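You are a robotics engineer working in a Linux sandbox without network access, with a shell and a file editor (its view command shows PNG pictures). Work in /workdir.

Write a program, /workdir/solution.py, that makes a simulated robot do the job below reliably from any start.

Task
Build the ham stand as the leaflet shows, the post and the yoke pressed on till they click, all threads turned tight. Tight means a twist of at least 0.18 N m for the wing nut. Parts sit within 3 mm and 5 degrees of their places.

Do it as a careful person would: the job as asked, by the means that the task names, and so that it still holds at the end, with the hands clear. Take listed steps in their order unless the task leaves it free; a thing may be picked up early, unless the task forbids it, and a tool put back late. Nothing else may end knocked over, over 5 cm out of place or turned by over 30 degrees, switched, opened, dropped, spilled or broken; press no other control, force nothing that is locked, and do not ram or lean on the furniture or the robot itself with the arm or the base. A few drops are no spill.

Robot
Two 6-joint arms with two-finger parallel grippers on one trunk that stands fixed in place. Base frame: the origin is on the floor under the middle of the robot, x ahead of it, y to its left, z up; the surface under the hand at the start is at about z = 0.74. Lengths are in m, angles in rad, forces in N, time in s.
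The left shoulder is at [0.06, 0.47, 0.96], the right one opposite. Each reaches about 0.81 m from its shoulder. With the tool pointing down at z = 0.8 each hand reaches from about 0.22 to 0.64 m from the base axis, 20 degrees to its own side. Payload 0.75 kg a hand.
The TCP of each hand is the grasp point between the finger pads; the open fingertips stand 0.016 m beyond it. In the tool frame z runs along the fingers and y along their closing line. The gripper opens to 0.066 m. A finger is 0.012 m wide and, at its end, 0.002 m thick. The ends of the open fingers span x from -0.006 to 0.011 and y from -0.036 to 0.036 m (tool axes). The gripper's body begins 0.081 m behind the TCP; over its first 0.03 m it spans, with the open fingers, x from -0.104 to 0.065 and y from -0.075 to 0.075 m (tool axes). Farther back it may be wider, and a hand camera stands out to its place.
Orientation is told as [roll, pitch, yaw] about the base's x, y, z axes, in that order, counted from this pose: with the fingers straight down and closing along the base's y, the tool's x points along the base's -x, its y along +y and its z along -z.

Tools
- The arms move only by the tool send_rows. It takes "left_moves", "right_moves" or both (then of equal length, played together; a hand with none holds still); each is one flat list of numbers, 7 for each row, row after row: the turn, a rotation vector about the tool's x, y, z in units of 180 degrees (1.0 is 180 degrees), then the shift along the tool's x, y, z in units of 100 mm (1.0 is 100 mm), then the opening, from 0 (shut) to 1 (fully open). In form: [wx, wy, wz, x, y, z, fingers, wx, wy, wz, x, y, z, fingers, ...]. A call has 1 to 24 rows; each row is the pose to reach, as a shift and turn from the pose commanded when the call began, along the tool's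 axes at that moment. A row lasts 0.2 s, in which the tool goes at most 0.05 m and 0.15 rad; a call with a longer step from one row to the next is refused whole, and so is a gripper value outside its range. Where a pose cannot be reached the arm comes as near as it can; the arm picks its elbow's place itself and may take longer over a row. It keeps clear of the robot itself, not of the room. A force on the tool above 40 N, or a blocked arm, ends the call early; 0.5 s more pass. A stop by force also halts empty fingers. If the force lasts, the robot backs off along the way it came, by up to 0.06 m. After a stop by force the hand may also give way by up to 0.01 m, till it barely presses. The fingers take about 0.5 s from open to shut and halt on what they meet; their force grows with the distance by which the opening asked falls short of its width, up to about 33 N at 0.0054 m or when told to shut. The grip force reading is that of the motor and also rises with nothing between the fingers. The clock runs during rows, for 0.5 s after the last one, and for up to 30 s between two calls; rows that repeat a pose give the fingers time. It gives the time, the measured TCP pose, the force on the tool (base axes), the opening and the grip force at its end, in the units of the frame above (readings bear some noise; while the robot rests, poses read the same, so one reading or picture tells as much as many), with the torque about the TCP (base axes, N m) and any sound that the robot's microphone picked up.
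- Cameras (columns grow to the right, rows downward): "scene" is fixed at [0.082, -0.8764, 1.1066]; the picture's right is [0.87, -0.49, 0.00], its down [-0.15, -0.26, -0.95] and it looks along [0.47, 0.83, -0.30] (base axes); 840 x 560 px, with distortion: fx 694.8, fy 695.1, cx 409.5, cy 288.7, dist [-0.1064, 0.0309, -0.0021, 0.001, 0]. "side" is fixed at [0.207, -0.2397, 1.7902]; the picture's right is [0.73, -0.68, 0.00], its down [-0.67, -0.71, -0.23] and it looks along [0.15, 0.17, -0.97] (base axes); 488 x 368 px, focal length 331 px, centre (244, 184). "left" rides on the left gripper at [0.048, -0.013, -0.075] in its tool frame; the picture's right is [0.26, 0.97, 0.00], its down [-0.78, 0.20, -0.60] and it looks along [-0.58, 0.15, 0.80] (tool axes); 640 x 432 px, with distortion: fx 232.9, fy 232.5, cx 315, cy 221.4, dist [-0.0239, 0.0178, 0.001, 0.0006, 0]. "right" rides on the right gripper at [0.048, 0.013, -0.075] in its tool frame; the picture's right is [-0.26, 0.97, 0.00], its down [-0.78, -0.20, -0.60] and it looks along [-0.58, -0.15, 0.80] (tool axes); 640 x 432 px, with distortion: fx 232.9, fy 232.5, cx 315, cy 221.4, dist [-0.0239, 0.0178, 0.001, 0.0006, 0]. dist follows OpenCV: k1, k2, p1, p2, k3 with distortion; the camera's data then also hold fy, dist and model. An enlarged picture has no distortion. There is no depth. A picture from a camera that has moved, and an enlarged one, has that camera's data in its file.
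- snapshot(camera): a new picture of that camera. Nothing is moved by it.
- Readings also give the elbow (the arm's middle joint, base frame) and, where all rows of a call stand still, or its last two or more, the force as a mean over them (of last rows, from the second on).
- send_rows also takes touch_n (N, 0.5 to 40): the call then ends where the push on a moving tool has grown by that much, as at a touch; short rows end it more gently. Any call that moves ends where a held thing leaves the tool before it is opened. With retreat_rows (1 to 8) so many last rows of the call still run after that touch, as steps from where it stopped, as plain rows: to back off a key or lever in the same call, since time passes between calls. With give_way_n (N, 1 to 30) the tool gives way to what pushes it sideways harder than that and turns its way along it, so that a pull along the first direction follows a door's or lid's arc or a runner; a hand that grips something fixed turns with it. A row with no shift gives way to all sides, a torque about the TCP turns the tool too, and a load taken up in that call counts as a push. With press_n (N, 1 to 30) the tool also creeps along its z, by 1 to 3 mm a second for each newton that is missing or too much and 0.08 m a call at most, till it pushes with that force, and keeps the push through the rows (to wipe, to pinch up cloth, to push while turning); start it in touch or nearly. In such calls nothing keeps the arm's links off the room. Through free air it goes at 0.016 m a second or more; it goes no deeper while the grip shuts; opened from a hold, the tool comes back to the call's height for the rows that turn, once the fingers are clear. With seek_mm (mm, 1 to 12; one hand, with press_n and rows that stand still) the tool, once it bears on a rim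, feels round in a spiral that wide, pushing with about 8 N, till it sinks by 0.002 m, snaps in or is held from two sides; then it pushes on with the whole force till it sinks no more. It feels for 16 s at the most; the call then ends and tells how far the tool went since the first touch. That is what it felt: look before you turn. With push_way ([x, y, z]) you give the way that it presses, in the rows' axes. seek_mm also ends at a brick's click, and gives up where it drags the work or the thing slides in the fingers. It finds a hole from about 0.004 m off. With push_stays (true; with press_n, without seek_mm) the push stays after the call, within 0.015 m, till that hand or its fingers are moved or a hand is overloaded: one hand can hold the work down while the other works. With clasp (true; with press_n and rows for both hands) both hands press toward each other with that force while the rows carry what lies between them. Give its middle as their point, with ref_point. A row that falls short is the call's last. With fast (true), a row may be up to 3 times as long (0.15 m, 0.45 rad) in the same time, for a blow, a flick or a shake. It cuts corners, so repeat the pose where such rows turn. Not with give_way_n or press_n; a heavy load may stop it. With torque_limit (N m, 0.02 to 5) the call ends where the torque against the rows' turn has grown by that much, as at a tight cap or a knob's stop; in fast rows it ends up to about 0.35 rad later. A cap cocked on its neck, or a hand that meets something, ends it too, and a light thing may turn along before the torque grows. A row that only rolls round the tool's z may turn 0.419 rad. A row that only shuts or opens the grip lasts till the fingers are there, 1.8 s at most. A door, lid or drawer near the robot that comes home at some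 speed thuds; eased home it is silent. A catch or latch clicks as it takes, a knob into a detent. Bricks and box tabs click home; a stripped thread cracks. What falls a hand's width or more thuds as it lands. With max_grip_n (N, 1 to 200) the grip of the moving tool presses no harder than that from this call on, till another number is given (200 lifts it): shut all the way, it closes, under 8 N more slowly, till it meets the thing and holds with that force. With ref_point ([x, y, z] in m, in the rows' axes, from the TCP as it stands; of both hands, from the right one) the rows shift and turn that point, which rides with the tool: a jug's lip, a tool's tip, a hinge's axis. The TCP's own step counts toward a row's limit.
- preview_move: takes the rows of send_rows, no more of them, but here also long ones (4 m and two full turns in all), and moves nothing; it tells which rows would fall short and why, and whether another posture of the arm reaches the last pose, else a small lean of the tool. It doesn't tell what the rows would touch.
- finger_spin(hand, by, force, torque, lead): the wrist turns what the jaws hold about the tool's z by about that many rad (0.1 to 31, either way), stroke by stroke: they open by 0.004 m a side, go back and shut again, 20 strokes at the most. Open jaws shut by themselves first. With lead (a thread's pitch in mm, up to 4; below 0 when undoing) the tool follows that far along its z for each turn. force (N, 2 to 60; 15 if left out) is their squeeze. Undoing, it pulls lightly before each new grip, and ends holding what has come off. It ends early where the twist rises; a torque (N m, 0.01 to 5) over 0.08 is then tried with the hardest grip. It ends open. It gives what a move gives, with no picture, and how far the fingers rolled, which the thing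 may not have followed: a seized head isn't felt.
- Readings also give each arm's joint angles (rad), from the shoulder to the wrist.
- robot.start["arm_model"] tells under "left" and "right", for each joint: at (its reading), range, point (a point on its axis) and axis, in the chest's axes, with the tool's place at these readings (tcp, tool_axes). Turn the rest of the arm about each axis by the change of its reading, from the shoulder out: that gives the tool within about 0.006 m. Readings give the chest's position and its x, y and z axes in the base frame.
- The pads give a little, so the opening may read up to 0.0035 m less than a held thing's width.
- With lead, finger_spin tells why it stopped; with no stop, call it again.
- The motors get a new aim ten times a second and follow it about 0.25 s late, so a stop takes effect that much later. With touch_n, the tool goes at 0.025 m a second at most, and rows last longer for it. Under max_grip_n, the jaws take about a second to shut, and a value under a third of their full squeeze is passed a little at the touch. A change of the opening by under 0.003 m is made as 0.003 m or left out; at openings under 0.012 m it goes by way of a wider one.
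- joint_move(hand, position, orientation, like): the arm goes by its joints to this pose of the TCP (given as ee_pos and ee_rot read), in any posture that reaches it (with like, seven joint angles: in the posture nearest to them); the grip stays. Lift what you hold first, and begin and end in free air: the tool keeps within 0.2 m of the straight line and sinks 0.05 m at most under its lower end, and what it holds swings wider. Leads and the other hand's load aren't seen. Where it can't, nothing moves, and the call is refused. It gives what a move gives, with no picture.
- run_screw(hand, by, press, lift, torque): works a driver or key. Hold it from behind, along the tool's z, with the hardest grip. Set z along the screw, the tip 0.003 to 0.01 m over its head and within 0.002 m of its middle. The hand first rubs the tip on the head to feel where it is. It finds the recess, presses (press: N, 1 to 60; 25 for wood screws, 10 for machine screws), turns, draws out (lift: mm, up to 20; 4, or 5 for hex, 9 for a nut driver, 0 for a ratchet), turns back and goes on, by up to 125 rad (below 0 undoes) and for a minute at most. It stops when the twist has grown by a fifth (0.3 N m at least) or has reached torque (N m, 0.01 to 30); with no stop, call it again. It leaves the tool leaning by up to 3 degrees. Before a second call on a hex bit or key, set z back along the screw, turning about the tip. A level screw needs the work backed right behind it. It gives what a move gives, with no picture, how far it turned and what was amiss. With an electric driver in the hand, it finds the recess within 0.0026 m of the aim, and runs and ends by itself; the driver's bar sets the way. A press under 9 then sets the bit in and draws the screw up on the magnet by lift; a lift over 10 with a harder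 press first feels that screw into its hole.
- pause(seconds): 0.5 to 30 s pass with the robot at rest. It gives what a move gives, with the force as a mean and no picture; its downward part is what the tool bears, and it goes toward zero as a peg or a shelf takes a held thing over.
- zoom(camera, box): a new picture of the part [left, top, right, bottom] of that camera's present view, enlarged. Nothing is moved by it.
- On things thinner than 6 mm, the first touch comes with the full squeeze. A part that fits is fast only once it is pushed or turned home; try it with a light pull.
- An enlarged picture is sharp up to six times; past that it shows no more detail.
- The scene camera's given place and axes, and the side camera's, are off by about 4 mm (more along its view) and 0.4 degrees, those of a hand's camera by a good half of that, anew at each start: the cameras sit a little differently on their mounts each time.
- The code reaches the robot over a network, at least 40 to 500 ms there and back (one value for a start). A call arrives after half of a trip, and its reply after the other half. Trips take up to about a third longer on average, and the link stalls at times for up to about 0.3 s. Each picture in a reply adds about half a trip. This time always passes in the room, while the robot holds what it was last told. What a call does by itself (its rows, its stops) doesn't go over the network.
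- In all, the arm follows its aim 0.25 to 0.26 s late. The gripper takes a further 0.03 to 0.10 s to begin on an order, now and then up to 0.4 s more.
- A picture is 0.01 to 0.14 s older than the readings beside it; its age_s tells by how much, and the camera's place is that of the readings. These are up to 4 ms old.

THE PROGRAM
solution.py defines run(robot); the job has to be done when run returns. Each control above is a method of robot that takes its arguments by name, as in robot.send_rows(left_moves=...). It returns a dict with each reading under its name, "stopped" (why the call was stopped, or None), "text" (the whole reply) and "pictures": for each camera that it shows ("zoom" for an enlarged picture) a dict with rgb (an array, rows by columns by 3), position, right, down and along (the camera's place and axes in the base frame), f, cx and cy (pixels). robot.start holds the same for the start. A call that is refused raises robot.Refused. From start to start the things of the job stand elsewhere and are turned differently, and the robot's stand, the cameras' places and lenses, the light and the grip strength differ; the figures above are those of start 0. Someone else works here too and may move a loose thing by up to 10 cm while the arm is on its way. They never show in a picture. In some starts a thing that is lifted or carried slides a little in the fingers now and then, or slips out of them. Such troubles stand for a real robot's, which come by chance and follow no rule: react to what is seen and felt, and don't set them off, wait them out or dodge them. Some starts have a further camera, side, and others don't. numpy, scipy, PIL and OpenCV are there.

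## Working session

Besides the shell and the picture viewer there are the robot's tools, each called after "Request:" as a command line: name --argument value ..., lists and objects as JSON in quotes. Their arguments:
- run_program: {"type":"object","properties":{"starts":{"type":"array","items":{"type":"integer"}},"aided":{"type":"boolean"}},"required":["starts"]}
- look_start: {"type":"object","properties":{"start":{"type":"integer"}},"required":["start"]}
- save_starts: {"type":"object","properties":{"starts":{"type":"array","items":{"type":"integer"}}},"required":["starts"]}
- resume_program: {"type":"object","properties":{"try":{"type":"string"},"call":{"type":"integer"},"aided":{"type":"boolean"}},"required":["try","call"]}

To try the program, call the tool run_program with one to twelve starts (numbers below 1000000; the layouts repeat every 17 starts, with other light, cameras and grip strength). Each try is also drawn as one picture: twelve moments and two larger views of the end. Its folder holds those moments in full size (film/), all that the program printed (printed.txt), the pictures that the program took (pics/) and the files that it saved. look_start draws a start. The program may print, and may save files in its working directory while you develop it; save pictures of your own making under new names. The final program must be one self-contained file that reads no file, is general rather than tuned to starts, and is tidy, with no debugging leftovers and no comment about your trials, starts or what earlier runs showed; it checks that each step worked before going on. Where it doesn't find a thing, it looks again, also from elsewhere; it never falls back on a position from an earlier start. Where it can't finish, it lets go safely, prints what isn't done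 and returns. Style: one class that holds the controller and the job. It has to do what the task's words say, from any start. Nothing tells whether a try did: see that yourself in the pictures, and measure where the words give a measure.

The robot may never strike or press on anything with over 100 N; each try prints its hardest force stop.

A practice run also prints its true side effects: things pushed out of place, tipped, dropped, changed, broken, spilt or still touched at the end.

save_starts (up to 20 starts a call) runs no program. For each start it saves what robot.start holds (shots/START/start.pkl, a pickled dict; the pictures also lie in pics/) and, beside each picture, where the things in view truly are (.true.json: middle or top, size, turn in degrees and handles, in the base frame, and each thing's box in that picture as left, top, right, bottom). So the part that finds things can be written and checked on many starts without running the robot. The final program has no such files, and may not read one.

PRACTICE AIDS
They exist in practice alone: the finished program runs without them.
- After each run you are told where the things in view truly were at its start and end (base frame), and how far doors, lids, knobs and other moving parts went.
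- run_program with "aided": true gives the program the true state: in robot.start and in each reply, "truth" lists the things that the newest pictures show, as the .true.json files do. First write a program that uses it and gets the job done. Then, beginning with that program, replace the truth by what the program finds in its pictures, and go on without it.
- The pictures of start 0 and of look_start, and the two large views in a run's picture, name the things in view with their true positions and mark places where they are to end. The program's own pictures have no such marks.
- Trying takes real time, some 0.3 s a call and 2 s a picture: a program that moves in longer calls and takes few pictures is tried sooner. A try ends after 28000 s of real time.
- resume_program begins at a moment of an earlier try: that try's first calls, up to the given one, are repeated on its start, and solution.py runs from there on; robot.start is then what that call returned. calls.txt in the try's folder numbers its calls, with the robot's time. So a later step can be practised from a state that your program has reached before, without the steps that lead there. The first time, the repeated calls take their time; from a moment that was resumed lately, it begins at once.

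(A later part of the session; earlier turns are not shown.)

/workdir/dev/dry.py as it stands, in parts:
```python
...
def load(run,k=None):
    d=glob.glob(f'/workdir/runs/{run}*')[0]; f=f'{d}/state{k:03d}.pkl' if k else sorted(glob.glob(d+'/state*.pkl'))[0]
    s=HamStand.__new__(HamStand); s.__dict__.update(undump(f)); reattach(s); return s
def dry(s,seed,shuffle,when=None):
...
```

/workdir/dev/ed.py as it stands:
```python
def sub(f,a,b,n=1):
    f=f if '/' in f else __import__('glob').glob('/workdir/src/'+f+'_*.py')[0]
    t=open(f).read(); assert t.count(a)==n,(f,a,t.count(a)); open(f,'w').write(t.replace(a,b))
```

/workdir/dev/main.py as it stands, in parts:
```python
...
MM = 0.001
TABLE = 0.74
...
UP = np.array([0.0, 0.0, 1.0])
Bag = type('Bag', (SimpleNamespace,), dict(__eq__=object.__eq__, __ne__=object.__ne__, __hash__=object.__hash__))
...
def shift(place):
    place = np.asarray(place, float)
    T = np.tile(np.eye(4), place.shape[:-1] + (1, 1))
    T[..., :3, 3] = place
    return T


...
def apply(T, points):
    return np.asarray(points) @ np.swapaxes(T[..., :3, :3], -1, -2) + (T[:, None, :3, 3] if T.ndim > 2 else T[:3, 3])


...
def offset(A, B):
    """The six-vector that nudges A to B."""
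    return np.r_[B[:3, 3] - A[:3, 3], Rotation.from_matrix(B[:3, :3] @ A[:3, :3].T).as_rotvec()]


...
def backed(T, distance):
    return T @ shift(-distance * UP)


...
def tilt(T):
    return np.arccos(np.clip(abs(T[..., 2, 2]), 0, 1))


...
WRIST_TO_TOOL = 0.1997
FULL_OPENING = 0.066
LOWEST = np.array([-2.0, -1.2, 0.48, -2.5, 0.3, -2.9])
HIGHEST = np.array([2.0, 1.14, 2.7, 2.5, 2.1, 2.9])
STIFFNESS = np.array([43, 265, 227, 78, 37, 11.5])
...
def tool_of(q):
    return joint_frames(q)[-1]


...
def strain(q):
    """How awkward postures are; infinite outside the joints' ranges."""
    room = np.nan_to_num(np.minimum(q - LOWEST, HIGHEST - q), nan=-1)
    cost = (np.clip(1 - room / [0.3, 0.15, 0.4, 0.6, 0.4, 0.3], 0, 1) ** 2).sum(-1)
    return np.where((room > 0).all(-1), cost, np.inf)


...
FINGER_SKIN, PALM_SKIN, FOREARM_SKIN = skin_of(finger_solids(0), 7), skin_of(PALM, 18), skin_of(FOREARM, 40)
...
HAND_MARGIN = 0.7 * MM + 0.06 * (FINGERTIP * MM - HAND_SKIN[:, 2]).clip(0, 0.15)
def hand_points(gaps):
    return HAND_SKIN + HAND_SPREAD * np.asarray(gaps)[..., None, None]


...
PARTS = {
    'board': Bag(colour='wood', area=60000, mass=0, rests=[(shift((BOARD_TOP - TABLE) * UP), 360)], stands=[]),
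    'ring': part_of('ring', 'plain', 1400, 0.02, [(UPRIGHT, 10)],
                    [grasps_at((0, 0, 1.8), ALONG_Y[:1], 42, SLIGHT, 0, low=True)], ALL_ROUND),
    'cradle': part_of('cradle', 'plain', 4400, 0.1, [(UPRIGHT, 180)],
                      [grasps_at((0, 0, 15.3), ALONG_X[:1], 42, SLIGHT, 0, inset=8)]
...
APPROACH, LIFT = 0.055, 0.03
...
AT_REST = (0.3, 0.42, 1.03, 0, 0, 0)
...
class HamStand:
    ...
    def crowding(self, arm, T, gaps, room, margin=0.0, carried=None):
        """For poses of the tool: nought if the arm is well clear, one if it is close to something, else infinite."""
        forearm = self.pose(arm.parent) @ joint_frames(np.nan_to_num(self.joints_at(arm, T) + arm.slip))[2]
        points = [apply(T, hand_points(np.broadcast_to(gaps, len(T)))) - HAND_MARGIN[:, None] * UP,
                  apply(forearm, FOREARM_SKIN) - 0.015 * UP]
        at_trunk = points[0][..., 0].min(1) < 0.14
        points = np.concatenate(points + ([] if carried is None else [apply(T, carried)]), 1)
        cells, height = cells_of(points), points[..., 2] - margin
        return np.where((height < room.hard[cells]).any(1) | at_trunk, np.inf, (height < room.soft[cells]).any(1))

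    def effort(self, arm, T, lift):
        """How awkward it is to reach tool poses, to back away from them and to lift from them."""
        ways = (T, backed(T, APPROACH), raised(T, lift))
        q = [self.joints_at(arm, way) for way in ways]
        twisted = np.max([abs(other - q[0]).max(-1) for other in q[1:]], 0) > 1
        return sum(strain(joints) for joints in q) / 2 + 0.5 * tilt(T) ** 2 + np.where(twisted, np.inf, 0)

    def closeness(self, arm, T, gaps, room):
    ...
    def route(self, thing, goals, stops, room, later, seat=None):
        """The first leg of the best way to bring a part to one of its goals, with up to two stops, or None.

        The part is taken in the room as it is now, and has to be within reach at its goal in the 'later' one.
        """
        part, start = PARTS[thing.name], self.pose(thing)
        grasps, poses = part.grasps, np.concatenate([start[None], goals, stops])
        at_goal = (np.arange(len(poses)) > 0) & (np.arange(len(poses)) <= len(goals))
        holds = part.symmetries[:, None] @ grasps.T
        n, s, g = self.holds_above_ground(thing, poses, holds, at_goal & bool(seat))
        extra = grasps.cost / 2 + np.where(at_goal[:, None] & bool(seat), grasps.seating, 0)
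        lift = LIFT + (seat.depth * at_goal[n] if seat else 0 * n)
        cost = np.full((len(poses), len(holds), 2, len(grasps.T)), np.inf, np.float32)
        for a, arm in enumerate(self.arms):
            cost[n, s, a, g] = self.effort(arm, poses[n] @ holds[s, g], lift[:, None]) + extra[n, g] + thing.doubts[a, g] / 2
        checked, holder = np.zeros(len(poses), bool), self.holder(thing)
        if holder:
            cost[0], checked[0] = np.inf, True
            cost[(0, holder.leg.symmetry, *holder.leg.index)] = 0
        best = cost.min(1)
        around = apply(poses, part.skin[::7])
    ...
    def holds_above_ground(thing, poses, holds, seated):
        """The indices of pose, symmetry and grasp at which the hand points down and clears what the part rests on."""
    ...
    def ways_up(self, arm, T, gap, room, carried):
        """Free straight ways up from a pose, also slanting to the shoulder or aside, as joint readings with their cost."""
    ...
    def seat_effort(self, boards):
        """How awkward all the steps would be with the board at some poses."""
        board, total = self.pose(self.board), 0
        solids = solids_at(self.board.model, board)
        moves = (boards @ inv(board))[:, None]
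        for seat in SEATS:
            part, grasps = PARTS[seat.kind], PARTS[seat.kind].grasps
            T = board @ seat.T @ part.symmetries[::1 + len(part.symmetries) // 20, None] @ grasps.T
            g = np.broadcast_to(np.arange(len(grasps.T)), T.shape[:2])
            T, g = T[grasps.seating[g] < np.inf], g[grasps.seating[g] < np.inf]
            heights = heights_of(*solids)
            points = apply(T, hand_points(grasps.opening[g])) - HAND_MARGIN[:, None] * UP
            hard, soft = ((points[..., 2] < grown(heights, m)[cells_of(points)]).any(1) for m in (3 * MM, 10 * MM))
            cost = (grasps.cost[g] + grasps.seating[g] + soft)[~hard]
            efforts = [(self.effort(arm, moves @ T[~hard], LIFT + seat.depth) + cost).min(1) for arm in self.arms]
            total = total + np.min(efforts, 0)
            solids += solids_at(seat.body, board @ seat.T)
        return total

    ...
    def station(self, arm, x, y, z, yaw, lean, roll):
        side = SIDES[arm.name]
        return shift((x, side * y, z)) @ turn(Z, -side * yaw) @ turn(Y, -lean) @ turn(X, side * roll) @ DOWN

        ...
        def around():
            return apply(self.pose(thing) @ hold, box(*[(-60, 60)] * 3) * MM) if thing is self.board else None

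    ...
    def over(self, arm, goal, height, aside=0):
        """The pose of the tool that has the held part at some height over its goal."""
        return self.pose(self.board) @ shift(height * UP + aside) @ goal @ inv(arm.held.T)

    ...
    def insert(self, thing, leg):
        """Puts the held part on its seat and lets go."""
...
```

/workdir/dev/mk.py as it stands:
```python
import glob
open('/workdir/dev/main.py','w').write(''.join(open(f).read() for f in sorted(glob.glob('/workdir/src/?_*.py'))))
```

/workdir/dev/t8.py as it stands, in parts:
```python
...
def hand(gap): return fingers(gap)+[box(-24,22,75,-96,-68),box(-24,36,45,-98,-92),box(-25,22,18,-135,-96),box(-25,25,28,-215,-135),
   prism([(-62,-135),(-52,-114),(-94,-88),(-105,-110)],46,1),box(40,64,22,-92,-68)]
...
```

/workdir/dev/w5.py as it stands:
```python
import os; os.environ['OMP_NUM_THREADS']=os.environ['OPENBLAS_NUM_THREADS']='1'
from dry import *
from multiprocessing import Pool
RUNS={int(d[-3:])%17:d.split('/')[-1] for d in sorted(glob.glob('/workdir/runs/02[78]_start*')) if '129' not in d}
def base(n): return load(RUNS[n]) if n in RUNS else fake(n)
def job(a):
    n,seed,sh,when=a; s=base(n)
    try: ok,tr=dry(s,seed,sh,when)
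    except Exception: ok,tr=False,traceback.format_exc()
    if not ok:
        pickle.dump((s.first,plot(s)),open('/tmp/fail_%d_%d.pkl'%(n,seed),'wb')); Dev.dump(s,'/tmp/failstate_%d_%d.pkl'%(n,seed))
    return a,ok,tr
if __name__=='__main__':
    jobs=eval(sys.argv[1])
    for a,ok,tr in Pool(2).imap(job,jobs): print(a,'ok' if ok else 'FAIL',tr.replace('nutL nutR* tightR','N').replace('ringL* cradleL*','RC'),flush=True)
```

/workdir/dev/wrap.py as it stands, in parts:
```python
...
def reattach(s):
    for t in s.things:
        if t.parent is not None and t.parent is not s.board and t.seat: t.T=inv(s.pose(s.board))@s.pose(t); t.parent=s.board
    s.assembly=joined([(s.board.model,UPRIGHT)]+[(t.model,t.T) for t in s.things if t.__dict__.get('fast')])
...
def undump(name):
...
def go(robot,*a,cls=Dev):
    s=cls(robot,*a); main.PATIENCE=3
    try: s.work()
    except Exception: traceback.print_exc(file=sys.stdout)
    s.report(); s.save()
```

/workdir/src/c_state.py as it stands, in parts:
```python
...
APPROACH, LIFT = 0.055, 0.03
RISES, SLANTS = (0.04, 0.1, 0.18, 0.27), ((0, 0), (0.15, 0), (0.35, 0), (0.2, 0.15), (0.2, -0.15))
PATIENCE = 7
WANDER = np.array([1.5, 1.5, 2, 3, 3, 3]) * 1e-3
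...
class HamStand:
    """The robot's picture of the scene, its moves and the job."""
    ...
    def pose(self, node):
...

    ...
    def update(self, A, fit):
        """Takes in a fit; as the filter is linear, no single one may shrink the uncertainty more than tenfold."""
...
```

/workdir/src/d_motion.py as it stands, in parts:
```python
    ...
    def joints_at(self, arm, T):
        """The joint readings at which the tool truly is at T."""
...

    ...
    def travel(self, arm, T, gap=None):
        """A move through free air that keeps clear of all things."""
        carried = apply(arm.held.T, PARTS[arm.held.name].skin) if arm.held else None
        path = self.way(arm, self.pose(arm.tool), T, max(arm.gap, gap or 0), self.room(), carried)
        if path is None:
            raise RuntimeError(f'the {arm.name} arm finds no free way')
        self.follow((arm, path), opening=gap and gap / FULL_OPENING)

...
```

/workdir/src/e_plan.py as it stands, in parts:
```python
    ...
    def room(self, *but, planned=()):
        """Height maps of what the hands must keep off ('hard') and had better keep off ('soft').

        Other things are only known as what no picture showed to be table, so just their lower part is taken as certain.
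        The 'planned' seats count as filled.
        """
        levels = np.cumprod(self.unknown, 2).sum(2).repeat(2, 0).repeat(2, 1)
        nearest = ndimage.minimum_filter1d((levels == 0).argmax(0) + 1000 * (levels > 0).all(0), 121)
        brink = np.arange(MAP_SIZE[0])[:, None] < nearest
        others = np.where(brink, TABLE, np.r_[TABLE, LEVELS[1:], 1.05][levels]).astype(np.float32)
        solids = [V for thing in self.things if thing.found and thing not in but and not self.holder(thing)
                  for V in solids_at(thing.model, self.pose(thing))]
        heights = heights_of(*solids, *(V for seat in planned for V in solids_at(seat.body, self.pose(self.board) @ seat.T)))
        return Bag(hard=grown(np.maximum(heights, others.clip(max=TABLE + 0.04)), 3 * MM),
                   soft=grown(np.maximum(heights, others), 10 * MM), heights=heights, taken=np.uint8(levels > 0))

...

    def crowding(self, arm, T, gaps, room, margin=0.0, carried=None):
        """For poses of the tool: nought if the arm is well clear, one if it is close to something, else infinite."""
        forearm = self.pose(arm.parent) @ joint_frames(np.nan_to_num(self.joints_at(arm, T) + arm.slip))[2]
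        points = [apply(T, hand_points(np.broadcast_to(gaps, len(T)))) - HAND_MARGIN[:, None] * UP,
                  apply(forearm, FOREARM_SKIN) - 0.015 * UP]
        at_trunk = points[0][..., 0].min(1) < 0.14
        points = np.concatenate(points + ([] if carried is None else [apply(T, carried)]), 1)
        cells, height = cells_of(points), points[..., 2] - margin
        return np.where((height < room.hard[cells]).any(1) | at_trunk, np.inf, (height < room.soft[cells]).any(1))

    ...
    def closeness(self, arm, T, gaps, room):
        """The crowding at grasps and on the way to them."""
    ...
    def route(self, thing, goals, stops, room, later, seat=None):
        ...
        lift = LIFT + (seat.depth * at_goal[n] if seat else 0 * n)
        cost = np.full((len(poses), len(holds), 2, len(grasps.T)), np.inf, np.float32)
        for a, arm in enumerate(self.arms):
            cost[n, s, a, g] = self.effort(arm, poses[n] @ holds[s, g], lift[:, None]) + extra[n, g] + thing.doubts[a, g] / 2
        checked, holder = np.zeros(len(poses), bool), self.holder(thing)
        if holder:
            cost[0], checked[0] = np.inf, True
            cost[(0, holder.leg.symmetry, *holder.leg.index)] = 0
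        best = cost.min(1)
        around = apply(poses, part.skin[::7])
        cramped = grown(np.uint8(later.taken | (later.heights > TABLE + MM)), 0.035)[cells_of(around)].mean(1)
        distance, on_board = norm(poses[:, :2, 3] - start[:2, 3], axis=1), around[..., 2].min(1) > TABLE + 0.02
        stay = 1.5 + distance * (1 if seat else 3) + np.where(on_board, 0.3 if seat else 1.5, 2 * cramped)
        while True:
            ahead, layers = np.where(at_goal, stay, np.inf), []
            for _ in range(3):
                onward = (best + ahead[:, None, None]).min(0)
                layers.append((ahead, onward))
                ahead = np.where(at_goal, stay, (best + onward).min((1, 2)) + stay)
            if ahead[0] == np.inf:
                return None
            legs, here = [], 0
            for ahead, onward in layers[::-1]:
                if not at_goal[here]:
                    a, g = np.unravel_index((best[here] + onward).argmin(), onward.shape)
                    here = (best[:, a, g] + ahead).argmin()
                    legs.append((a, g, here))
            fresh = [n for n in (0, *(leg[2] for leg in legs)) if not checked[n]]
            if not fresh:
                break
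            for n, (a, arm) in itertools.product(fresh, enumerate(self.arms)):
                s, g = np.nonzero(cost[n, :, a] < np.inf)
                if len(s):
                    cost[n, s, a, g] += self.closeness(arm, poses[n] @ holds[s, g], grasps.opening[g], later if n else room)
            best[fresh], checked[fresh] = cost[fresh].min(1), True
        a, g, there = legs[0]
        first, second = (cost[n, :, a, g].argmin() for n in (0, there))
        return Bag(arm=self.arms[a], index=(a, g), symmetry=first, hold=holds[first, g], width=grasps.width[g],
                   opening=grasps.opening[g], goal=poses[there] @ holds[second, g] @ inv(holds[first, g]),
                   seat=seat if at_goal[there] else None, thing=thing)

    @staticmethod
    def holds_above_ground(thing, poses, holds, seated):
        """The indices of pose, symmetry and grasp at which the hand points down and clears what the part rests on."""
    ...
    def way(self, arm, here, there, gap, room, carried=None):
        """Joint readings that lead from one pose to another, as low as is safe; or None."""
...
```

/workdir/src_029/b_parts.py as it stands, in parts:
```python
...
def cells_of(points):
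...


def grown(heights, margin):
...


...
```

```bash
cd /workdir/dev; cat > x2.py <<'E'
from ed import *
src=open('/workdir/src/e_plan.py').read()
a=src.index('        best = cost.min(1)\n'); b=src.index('    @staticmethod\n    def holds_above_ground')
new='''        around = apply(poses, part.skin[::7])
        cramped = grown(np.uint8(later.taken | (later.heights > TABLE + MM)), 0.035)[cells_of(around)].mean(1)
        distance, on_board = norm(poses[:, :2, 3] - start[:2, 3], axis=1), around[..., 2].min(1) > TABLE + 0.02
        stay = 1.5 + distance * (1 if seat else 3) + np.where(on_board, 0.3 if seat else 1.5, 2 * cramped)
        while visits := cheapest_visits(cost.min(1), stay, at_goal):
            fresh = list({n for n, _, _ in visits if not checked[n]})
            for n, (a, arm) in itertools.product(fresh, enumerate(self.arms)):
                s, g = np.nonzero(cost[n, :, a] < np.inf)
                if len(s):
                    cost[n, s, a, g] += self.closeness(arm, poses[n] @ holds[s, g], grasps.opening[g], later if n else room)
            checked[fresh] = True
            if fresh:
                continue
            visits = [(n, cost[n, :, a, g].argmin(), a, g) for n, a, g in visits]
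            for n, s, a, g in visits[bool(holder):len(visits) - bool(seat)]:
                if not self.gets_to(self.arms[a], poses[n] @ holds[s, g], grasps.opening[g], later if n else room):
                    near = 1 + np.flatnonzero(norm((poses[1:] - poses[n])[:, :2, 3], axis=1) < 0.03)
                    cost[(near, slice(None), a) if n else (0, s, a, g)] = np.inf
                    break
            else:
                (_, first, a, g), (there, second, _, _) = visits[:2]
                return Bag(arm=self.arms[a], index=(a, g), symmetry=first, hold=holds[first, g], width=grasps.width[g],
                           opening=grasps.opening[g], goal=poses[there] @ holds[second, g] @ inv(holds[first, g]),
                           seat=seat if at_goal[there] else None, thing=thing)
        return None

    def gets_to(self, arm, T, gap, room):
        return self.way(arm, self.station(arm, *AT_REST), backed(T, APPROACH), gap, room) is not None

'''
open('/workdir/src/e_plan.py','w').write(src[:a]+new+src[b:])
open('/workdir/src/b_parts.py','a').write('''

def cheapest_visits(cost, stay, at_goal):
    """Pose, arm and grasp at both ends of each leg of the cheapest way from pose nought to a goal, in up to three legs."""
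    ahead, layers, visits, here = np.where(at_goal, stay, np.inf), [], [], 0
    for _ in range(3):
        onward = (cost + ahead[:, None, None]).min(0)
        layers.append((ahead, onward))
        ahead = np.where(at_goal, stay, (cost + onward).min((1, 2)) + stay)
    for ahead, onward in layers[::-1] if ahead[0] < np.inf else ():
        if not at_goal[here]:
            a, g = np.unravel_index((cost[here] + onward).argmin(), onward.shape)
            there = (cost[:, a, g] + ahead).argmin()
            visits, here = visits + [(here, a, g), (there, a, g)], there
    return visits
''')
sub('e','''        """Height maps of what the hands must keep off ('hard') and had better keep off ('soft').
''','''        """Height maps of what the hands must keep off at work ('hard') and on the way ('wide'), and had better ('soft').
''')
sub('e','''        return Bag(hard=grown(np.maximum(heights, others.clip(max=TABLE + 0.04)), 3 * MM),
                   soft=''','''        hard = grown(np.maximum(heights, others.clip(max=TABLE + 0.04)), 3 * MM)
        return Bag(hard=hard, wide=np.maximum(hard, grown(heights, 8 * MM)),
                   soft=''')
sub('e','''    def crowding(self, arm, T, gaps, room, margin=0.0, carried=None):
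        """For poses of the tool: nought if the arm is well clear, one if it is close to something, else infinite."""
''','''    def crowding(self, arm, T, gaps, room, margin=None, carried=None):
        """For poses of the tool: nought if the arm is well clear, one if it is close to something, else infinite.

        Poses that are passed on the way have a 'margin' of height, and have to keep wider off.
        """
''')
sub('e','''        cells, height = cells_of(points), points[..., 2] - margin
        return np.where((height < room.hard[cells]).any(1) | at_trunk,''','''        cells, height = cells_of(points), points[..., 2] - (0 if margin is None else margin)
        limit = room.hard if margin is None else room.wide
        return np.where((height < limit[cells]).any(1) | at_trunk,''')
E
python3 x2.py; python3 mk.py; cat > x1.py <<'E'
from dry import *
for k in (486,502,512):
    s=load('029_start134',k); print(k,*dry(s,0,0),flush=True)
E
python3 x1.py; timeout 500 python3 w5.py "[(15,115,0.0,2),(6,106,0.0,4),(15,1,0,None),(10,144,.04,3),(9,126,.04,4),(3,120,.04,1),(12,129,.04,12),(2,136,.04,12)]"
```

```text
import 0.7063765525817871 {'ring': 10, 'cradle': 36, 'post': 85, 'brace': 165, 'yoke': 66, 'bar': 68, 'nut': 47} [240, 59]
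486 False nutL nutR* !the right arm finds no free way(mount>carry>pick>pick>reach>travel) nutR* !the right arm finds no free way(mount>carry>pick>pick>reach>travel)
502 False nutL nutR* !the right arm finds no free way(mount>carry>pick>pick>reach>travel) nutR* !the right arm finds no free way(mount>carry>pick>pick>reach>travel)
512 False nutR* !the right arm finds no free way(mount>carry>pick>pick>reach>travel) nutR* !the right arm finds no free way(mount>carry>pick>pick>reach>travel)
import 0.692979097366333 {'ring': 10, 'cradle': 36, 'post': 85, 'brace': 165, 'yoke': 66, 'bar': 68, 'nut': 47} [240, 59]
(15, 115, 0.0, 2) FAIL postL MOVED braceL slide RC postL* braceL braceL braceL* yokeR* barR* nutL nutR* !the right arm finds no free way(mount>carry>pick>pick>reach>travel) nutR* !the right arm finds no free way(mount>carry>pick>pick>reach>travel)
(6, 106, 0.0, 4) ok slide postR braceL yokeR MOVED barR slide RC postR* braceL braceL braceR* yokeR* barR* nutL nutR nutR* tightR nutL nutR nutR* tightR | 56s room 0.05
(15, 1, 0, None) FAIL postL braceL slide RC postL* braceL braceL braceL* yokeR* barR* nutL nutR* !the right arm finds no free way(mount>carry>pick>pick>reach>travel) nutR* !the right arm finds no free way(mount>carry>pick>pick>reach>travel)
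(10, 144, 0.04, 3) ok postL braceL slide MOVED RC postL* braceL braceL* yokeR* barR* nutL nutR nutR* tightR nutL nutR nutR* tightR | 43s room 0.08
(9, 126, 0.04, 4) FAIL postR braceL slide ringL* MOVED cradleL cradleR* postR postR* braceL braceL* !the left arm finds no free way(mount>carry>insert>engage>travel) braceL* !the left arm finds no free way(mount>carry>insert>engage>travel)
(3, 120, 0.04, 1) ok slide MOVED postL braceL yokeR slide RC postL postR* braceL braceL braceL braceR* yokeR* barR* nutL nutR nutR* tightR N | 61s room 0.02
(12, 129, 0.04, 12) ok yokeR barR slide RC postR* braceL braceL braceR* yokeR* barR* nutL MOVED nutR* tightR N | 60s room 0.00
(2, 136, 0.04, 12) ok postR braceL yokeL slide RC postR* braceL braceL braceR* yokeL yokeR* MOVED barR barR* N N | 53s room 0.02
```

```bash
cd /workdir/dev; cat > x2.py <<'E'
from ed import *
sub('d','T, max(arm.gap, gap or 0), self.room(), carried)','T, gap or arm.gap, self.room(), carried)')
sub('e','''        points = [apply(T, hand_points(np.broadcast_to(gaps, len(T)))) - HAND_MARGIN[:, None] * UP,
                  apply(forearm, FOREARM_SKIN) - 0.015 * UP]
        at_trunk = points[0][..., 0].min(1) < 0.14
        points = np.concatenate(points + ([] if carried is None else [apply(T, carried)]), 1)
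        cells, height = cells_of(points), points[..., 2] - (0 if margin is None else margin)
        limit = room.hard if margin is None else room.wide
        return np.where((height < limit[cells]).any(1) | at_trunk, np.inf, (height < room.soft[cells]).any(1))
''','''        hand = apply(T, hand_points(np.broadcast_to(gaps, len(T)))) - HAND_MARGIN[:, None] * UP
        limit, margin = (room.hard, 0) if margin is None else (room.wide, margin)
        bodies = [(hand, limit), (apply(forearm, FOREARM_SKIN) - 0.015 * UP, limit)]
        cost = np.where(hand[..., 0].min(1) < TRUNK, np.inf, 0)
        for points, limit in bodies + ([] if carried is None else [(apply(T, carried), room.hard)]):
            cells, height = cells_of(points), points[..., 2] - margin
            cost = np.maximum(cost, np.where((height < limit[cells]).any(1), np.inf, (height < room.soft[cells]).any(1)))
        return cost
''')
sub('a','''FULL_OPENING = 0.066
''','''FULL_OPENING = 0.066
TRUNK = 0.14
''')
E
python3 x2.py; python3 mk.py; python3 x1.py; timeout 400 python3 w5.py "[(15,115,0.0,2),(15,1,0,None),(9,126,.04,4),(9,1,0,None)]"
```

```text
import 1.016355276107788 {'ring': 10, 'cradle': 36, 'post': 85, 'brace': 165, 'yoke': 66, 'bar': 68, 'nut': 47} [240, 59]
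486 False nutL nutR* !the right arm falls short(mount>carry>insert>back_off>glide>line) !the nut is out of reach(secure>tighten>fastening_hold)
502 False nutL nutR* !the right arm falls short(mount>carry>insert>back_off>glide>line) !the nut is out of reach(secure>tighten>fastening_hold)
512 False nutR* !the right arm falls short(mount>carry>insert>back_off>glide>line) !the nut is out of reach(secure>tighten>fastening_hold)
import 0.8368115425109863 {'ring': 10, 'cradle': 36, 'post': 85, 'brace': 165, 'yoke': 66, 'bar': 68, 'nut': 47} [240, 59]
(15, 115, 0.0, 2) ok postL MOVED braceL slide RC postL* braceL braceL braceL* yokeR* barR* N N | 52s room 0.03
(15, 1, 0, None) ok postL braceL slide RC postL* braceL braceL braceL* yokeR* barR* N N | 45s room 0.03
(9, 126, 0.04, 4) FAIL postR braceL slide ringL* MOVED cradleL cradleR* postR postR* braceL braceL* !the left arm finds no free way(mount>carry>insert>engage>travel) braceL* !the left arm finds no free way(mount>carry>insert>engage>travel)
(9, 1, 0, None) ok postL braceL slide ringL* cradleL cradleR* postL* braceL braceL* yokeR* barR barL* nutL* tightL nutL* tightL | 46s room 0.07
```

```bash
cd /workdir; for d in runs/028_start*; do echo $d $(grep "> slide" $d/log.txt | sed 's/.*slide//' | tr '\n' ';') $(grep "pick nut.*seat 1" $d/log.txt | sed 's/.*pick nut//' | cut -c1-44| uniq | tr '\n' ';'); done; cd dev; cat > x3.py <<'E'
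from dry import *
s=load('029_start134',512)
for arm in s.arms:
    print(arm.name,np.degrees(arm.errors[:12]),offset(arm.shoulder,arm.parent.T)*1e3)
    for seat in SEATS[-2:]:
        T=s.pose(s.board)@seat.T@seat.holds
        for b in (0,.035,.055): print(b,s.joints_at(arm,backed(T,b))[0])
E
python3 x3.py
```

```text
runs/028_start119 [ 0.57 -0.19 0.77] -> [ 0.48 -0.28 0.77]; right g36 seat 1 goal [ 0.44 -0.27 0.97] l; right g36 seat 1 goal [ 0.52 -0.27 0.97] l;
runs/028_start120 [ 0.55 -0.14 0.77] -> [ 0.42 -0.28 0.77];
runs/028_start122 [ 0.62 -0.2 0.77] -> [ 0.46 -0.26 0.77]; [ 0.54 -0.23 0.77] -> [ 0.46 -0.26 0.77]; right g36 seat 1 goal [ 0.42 -0.26 0.97] l; right g36 seat 1 goal [ 0.5 -0.25 0.97] l;
runs/028_start123 [ 0.53 -0.07 0.77] -> [ 0.46 -0.28 0.77]; right g36 seat 1 goal [ 0.4 -0.27 0.97] l; right g36 seat 1 goal [ 0.49 -0.28 0.97] l;
runs/028_start126 [ 0.61 -0.25 0.77] -> [ 0.46 -0.24 0.77]; [ 0.57 -0.26 0.77] -> [ 0.42 -0.24 0.77]; [ 0.51 -0.25 0.77] -> [ 0.44 -0.24 0.77]; right g36 seat 1 goal [ 0.4 -0.24 0.97] l; right g36 seat 1 goal [ 0.48 -0.24 0.97] l;
runs/028_start128 [0.56 0.12 0.77] -> [0.4 0.14 0.77]; left g36 seat 1 goal [0.45 0.15 0.97] lean ; left g36 seat 1 goal [0.37 0.15 0.97] lean ;
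runs/028_start129
runs/028_start130 [ 0.55 -0.07 0.77] -> [ 0.36 -0.1 0.77]; right g36 seat 1 goal [ 0.32 -0.08 0.97] l; right g36 seat 1 goal [ 0.4 -0.11 0.97] l;
runs/028_start131 [0.55 0.04 0.77] -> [ 0.55 -0.02 0.77]; [0.55 0. 0.77] -> [ 0.38 -0.08 0.77]; right g36 seat 1 goal [ 0.34 -0.06 0.97] l; right g36 seat 1 goal [ 0.42 -0.09 0.97] l;
runs/028_start132 [ 0.52 -0.17 0.77] -> [ 0.4 -0.14 0.77]; right g36 seat 1 goal [ 0.36 -0.14 0.97] l; right g36 seat 1 goal [ 0.44 -0.15 0.97] l;
runs/028_start133 [ 0.56 -0.12 0.77] -> [ 0.4 -0.14 0.77];
runs/028_start134 [ 0.56 -0.11 0.77] -> [ 0.4 -0.1 0.77];
import 1.018082618713379 {'ring': 10, 'cradle': 36, 'post': 85, 'brace': 165, 'yoke': 66, 'bar': 68, 'nut': 47} [240, 59]
left [-0.17 -0.34 -0.46 -0.41  1.27 -2.29  0.    0.01  0.03  0.3  -0.03  0.  ] [ 3.6  -1.37  0.5  -3.79 10.56 -0.2 ]
0 [-1.07   nan   nan   nan   nan   nan]
0.035 [-1.07   nan   nan   nan   nan   nan]
0.055 [-1.07   nan   nan   nan   nan   nan]
0 [-1. nan nan nan nan nan]
0.035 [-1. nan nan nan nan nan]
0.055 [-1. nan nan nan nan nan]
right [-0.88 -0.16  0.31  2.17  1.    1.52  0.    0.03  0.01 -0.08  0.06  0.  ] [-0.32 -4.15 -0.62 -1.36 -7.37 -0.96]
0 [ 0.92  0.5   1.07 -0.04  1.55  2.83]
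0.035 [ 0.92  0.51  0.93 -0.04  1.68  2.83]
0.055 [ 0.92  0.53  0.84 -0.04  1.76  2.83]
0 [ 0.77  0.64  0.83 -0.04  1.65  2.68]
0.035 [ 0.77  0.68  0.64 -0.04  1.8   2.68]
0.055 [ 0.77  0.74  0.47 -0.04  1.92  2.68]
```

```bash
cd /workdir/dev; cat > x3.py <<'E'
from dry import *
s=HamStand.__new__(HamStand); s.__dict__.update(undump('/tmp/failstate_9_126.pkl')); reattach(s)
arm=s.arms[0]; leg=arm.leg; seat=leg.seat; goal=inv(s.pose(s.board))@leg.goal
T=s.over(arm,goal,seat.depth+LIFT,seat.sideways); carried=apply(arm.held.T,PARTS['brace'].skin); room=s.room()
print(T, s.pose(s.board), s.joints_at(arm,T),arm.q)
for P in (T,s.pose(arm.tool)):
  print(s.crowding(arm,P[None],arm.gap,room,0,carried),s.crowding(arm,P[None],arm.gap,room,0,None),s.crowding(arm,P[None],arm.gap,room,None,carried))
  for w in s.ways_up(arm,P,arm.gap,room,carried): print(w.cost,(s.pose(arm.parent)@tool_of(w.path[-1]+arm.slip))[:3,3],w.path[-1])
E
python3 x3.py
```

```text
import 1.0111362934112549 {'ring': 10, 'cradle': 36, 'post': 85, 'brace': 165, 'yoke': 66, 'bar': 68, 'nut': 47} [240, 59]
[[-0.02 -1.    0.01  0.4 ]
 [-0.94  0.02  0.34  0.1 ]
 [-0.34  0.   -0.94  0.87]
 [ 0.    0.    0.    1.  ]] [[ 0.02 -1.    0.    0.4 ]
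 [ 1.    0.02  0.   -0.  ]
 [-0.    0.    1.    0.77]
 [ 0.    0.    0.    1.  ]] [-0.95  0.83  0.94  0.27  1.61 -2.46] [-0.27  0.61  1.44 -0.18  1.32  2.51]
[1.] [0.] [1.]
0 [0.4  0.09 0.87] [-0.95  0.83  0.94  0.27  1.61 -2.46]
0.34 [0.4  0.09 0.91] [-0.95  0.8   0.86  0.28  1.72 -2.43]
0.5 [0.4  0.09 0.97] [-0.95  0.8   0.65  0.29  1.92 -2.39]
[0.] [0.] [0.]
0 [0.47 0.32 0.84] [-0.27  0.61  1.44 -0.18  1.32  2.51]
0.04 [0.47 0.32 0.88] [-0.27  0.55  1.4  -0.18  1.41  2.48]
0.07679762554904047 [0.41 0.34 0.88] [-0.25  0.36  1.73 -0.18  1.29  2.53]
0.1581124386169402 [0.33 0.37 0.88] [-0.22  0.12  2.09 -0.18  1.17  2.59]
0.11635524256405748 [0.37 0.29 0.88] [-0.41  0.29  1.84 -0.23  1.21  2.41]
0.11635524256405748 [0.42 0.41 0.88] [-0.09  0.33  1.77 -0.13  1.3   2.68]
0.1 [0.47 0.32 0.94] [-0.27  0.49  1.3  -0.18  1.57  2.44]
0.11957372324206784 [0.41 0.34 0.94] [-0.25  0.27  1.64 -0.17  1.46  2.49]
0.18275541919569901 [0.33 0.37 0.94] [-0.22  0.01  2.   -0.17  1.37  2.54]
0.14811665156943243 [0.37 0.29 0.94] [-0.41  0.2   1.75 -0.22  1.39  2.35]
0.14811665156943243 [0.42 0.41 0.94] [-0.09  0.25  1.67 -0.13  1.48  2.64]
0.18 [0.47 0.32 1.02] [-0.27  0.46  1.08 -0.19  1.82  2.38]
0.1915668950783789 [0.41 0.34 1.02] [-0.25  0.22  1.45 -0.18  1.7   2.43]
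0.23621926942016325 [0.33 0.37 1.02] [-0.22 -0.07  1.81 -0.17  1.63  2.48]
0.21056719229770968 [0.37 0.29 1.02] [-0.41  0.13  1.56 -0.21  1.63  2.29]
0.21056719229770968 [0.42 0.41 1.02] [-0.09  0.19  1.49 -0.13  1.72  2.6 ]
0.27784505626332573 [0.41 0.34 1.11] [-0.25  0.23  1.12 -0.2   2.    2.35]
0.3103216770472145 [0.33 0.37 1.11] [-0.22 -0.08  1.52 -0.18  1.92  2.41]
0.29127056574968346 [0.37 0.29 1.11] [-0.41  0.14  1.25 -0.23  1.92  2.2 ]
0.29127056574968346 [0.42 0.41 1.11] [-0.09  0.2   1.17 -0.15  2.02  2.53]
```

```bash
cd /workdir/dev; cat > x2.py <<'E'
from ed import *
sub('e','''            for n, s, a, g in visits[bool(holder):len(visits) - bool(seat)]:
                if not self.gets_to(self.arms[a], poses[n] @ holds[s, g], grasps.opening[g], later if n else room):
                    near = 1 + np.flatnonzero(norm((poses[1:] - poses[n])[:, :2, 3], axis=1) < 0.03)
                    cost[(near, slice(None), a) if n else (0, s, a, g)] = np.inf
                    break
''','''            for n, s, a, g in visits[bool(holder):]:
                if not self.gets_to(self.arms[a], thing, poses[n], holds[s, g], g, later if n else room, seated[n] and seat):
                    near = 1 + np.flatnonzero(norm((poses[1:] - poses[n])[:, :2, 3], axis=1) < 0.03)
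                    cost[(near, slice(None), a) if n and not seated[n] else (n, s, a, g)] = np.inf
                    break
''')
sub('e','''    def gets_to(self, arm, T, gap, room):
        return self.way(arm, self.station(arm, *AT_REST), backed(T, APPROACH), gap, room) is not None
''','''    def gets_to(self, arm, thing, T, hold, g, room, seat):
        """Whether there are free ways between the arm's rest and a part at some pose, with the part and without it."""
        part, rest, above = PARTS[thing.name], self.station(arm, *AT_REST), LIFT * UP
        if seat:
            above = above + seat.depth * UP + self.pose(self.board)[:3, :3] @ seat.sideways
        ends = [(backed(T @ hold, APPROACH), part.grasps.opening[g], None),
                (shift(above) @ T @ hold, part.grasps.width[g], apply(inv(hold), part.skin))]
        return all(self.way(arm, rest, end, gap, room, carried) is not None for end, gap, carried in ends)
''')
sub('e','''        holds = part.symmetries[:, None] @ grasps.T
        n, s, g = self.holds_above_ground(thing, poses, holds, at_goal & bool(seat))
        extra = grasps.cost / 2 + np.where(at_goal[:, None] & bool(seat), grasps.seating, 0)
        lift = LIFT + (seat.depth * at_goal[n] if seat else 0 * n)
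''','''        holds, seated = part.symmetries[:, None] @ grasps.T, at_goal & bool(seat)
        n, s, g = self.holds_above_ground(thing, poses, holds, seated)
        extra = grasps.cost / 2 + np.where(seated[:, None], grasps.seating, 0)
        lift = LIFT + seated[n] * (seat.depth if seat else 0)
''')
sub('c','''RISES, SLANTS = (0.04, 0.1, 0.18, 0.27), ((0, 0), (0.15, 0), (0.35, 0), (0.2, 0.15), (0.2, -0.15))
''','''RISES = (0.04, 0.09, 0.14, 0.2, 0.27)
SLANTS = [(0, 0), (0.15, 0), (0.35, 0), (0.2, 0.2), (0.2, -0.2), (0.02, 0.15), (0.02, -0.15)]
''')
sub('e','''    def effort(self, arm, T, lift):
        """How awkward it is to reach tool poses, to back away from them and to lift from them."""
''','''    def effort(self, arm, T, lift, caution=0):
        """How awkward it is to reach tool poses, to back away and to lift from them; 'caution' shuns a stretched arm."""
''')
sub('e','''        return sum(strain(joints) for joints in q) / 2 + 0.5 * tilt(T) ** 2 + np.where(twisted, np.inf, 0)
''','''        stretch = np.nan_to_num(1 - (np.min(q, 0)[..., 2] - LOWEST[2]) / 0.3).clip(0, 1)
        return sum(map(strain, q)) / 2 + 0.5 * tilt(T) ** 2 + caution * stretch ** 2 + np.where(twisted, np.inf, 0)
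''')
sub('e','''moves @ T[~hard], LIFT + seat.depth) + cost)''','''moves @ T[~hard], LIFT + seat.depth, 3) + cost)''')
E
python3 x2.py; python3 mk.py; sed -i "s/if '129' not in d}/if '129' not in d}/" w5.py; (nohup python3 w5.py "[(9,126,.04,4)]+[(n,200+k*17+n,0.04*(k>0),1+(n*7+k*5)%13) for k in range(3) for n in range(17)]" > /tmp/dry2.txt 2>&1 &); sleep 560; cat /tmp/dry2.txt | cut -c1-230
```

```text
import 0.9283638000488281 {'ring': 10, 'cradle': 36, 'post': 85, 'brace': 165, 'yoke': 66, 'bar': 68, 'nut': 47} [240, 59]
(9, 126, 0.04, 4) ok postR braceL slide ringL* MOVED cradleL cradleR* postR postR* braceL braceL* yokeR* barR barL* nutL* tightL nutL* tightL | 73s room 0.03
(0, 200, 0.0, 1) ok MOVED nutL slide RC postR* braceR braceR* yokeR* barR* N N | 58s room 0.00
(1, 201, 0.0, 8) ok postR yokeR slide ringL* cradleL cradleL* postR postR* MOVED braceL braceR* yokeR* barR barR* N N | 80s room 0.06
(2, 202, 0.0, 2) ok ringL MOVED postR braceL yokeR slide RC postR* braceL braceL* yokeR* barR* N N | 84s room 0.06
(3, 203, 0.0, 9) ok postR braceL yokeR slide RC postR postR* braceL MOVED braceL braceR* yokeL yokeR* barR* N N | 88s room 0.04
(4, 204, 0.0, 3) ok postR braceL slide MOVED RC postR* braceL braceL braceL* yokeR yokeR* barR* N N | 77s room 0.05
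(5, 205, 0.0, 10) ok postR braceL slide RC postR* braceL braceL* yokeR* barR* MOVED N N | 60s room 0.01
(6, 206, 0.0, 4) ok slide postR braceL yokeR MOVED barR slide RC postR* braceL braceL braceR* yokeR* barR* nutL nutR nutR* tightR nutL nutR nutR* tightR | 90s room 0.05
(7, 207, 0.0, 11) ok cradleL postR braceL slide RC postR* braceL braceL braceR* yokeR* MOVED barR* N N | 64s room 0.02
(8, 208, 0.0, 5) ok postL braceL yokeR slide ringL* MOVED cradleL* postL postR* braceL braceL braceR* yokeR* barR barR* N N | 86s room 0.02
(9, 209, 0.0, 12) ok postL braceL slide ringL* cradleL cradleR* postL* braceL braceL* yokeR* barR barL* MOVED nutL* tightL nutL* tightL | 51s room 0.07
(10, 210, 0.0, 6) ok postL braceL yokeR slide RC MOVED postL postL* braceL braceL* yokeR* barR* N N | 92s room 0.04
(11, 211, 0.0, 13) ok postL braceL slide RC postL* braceL braceL* yokeR* barR* N nutL MOVED N | 63s room 0.04
```

```bash
cd /workdir; grep -c . /tmp/dry2.txt; grep FAIL /tmp/dry2.txt | cut -c1-300; sed -i 's/; main.PATIENCE=3/; main.PATIENCE=6/' dev/wrap.py; cat > solution.py <<'E'
import sys; sys.path.insert(0,'/workdir/dev')
import wrap
def run(robot): wrap.go(robot)
E
grep -n "way_to\|passage" dev/*.py src/*.py | cut -c1-120 | head
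```

```text
41
```

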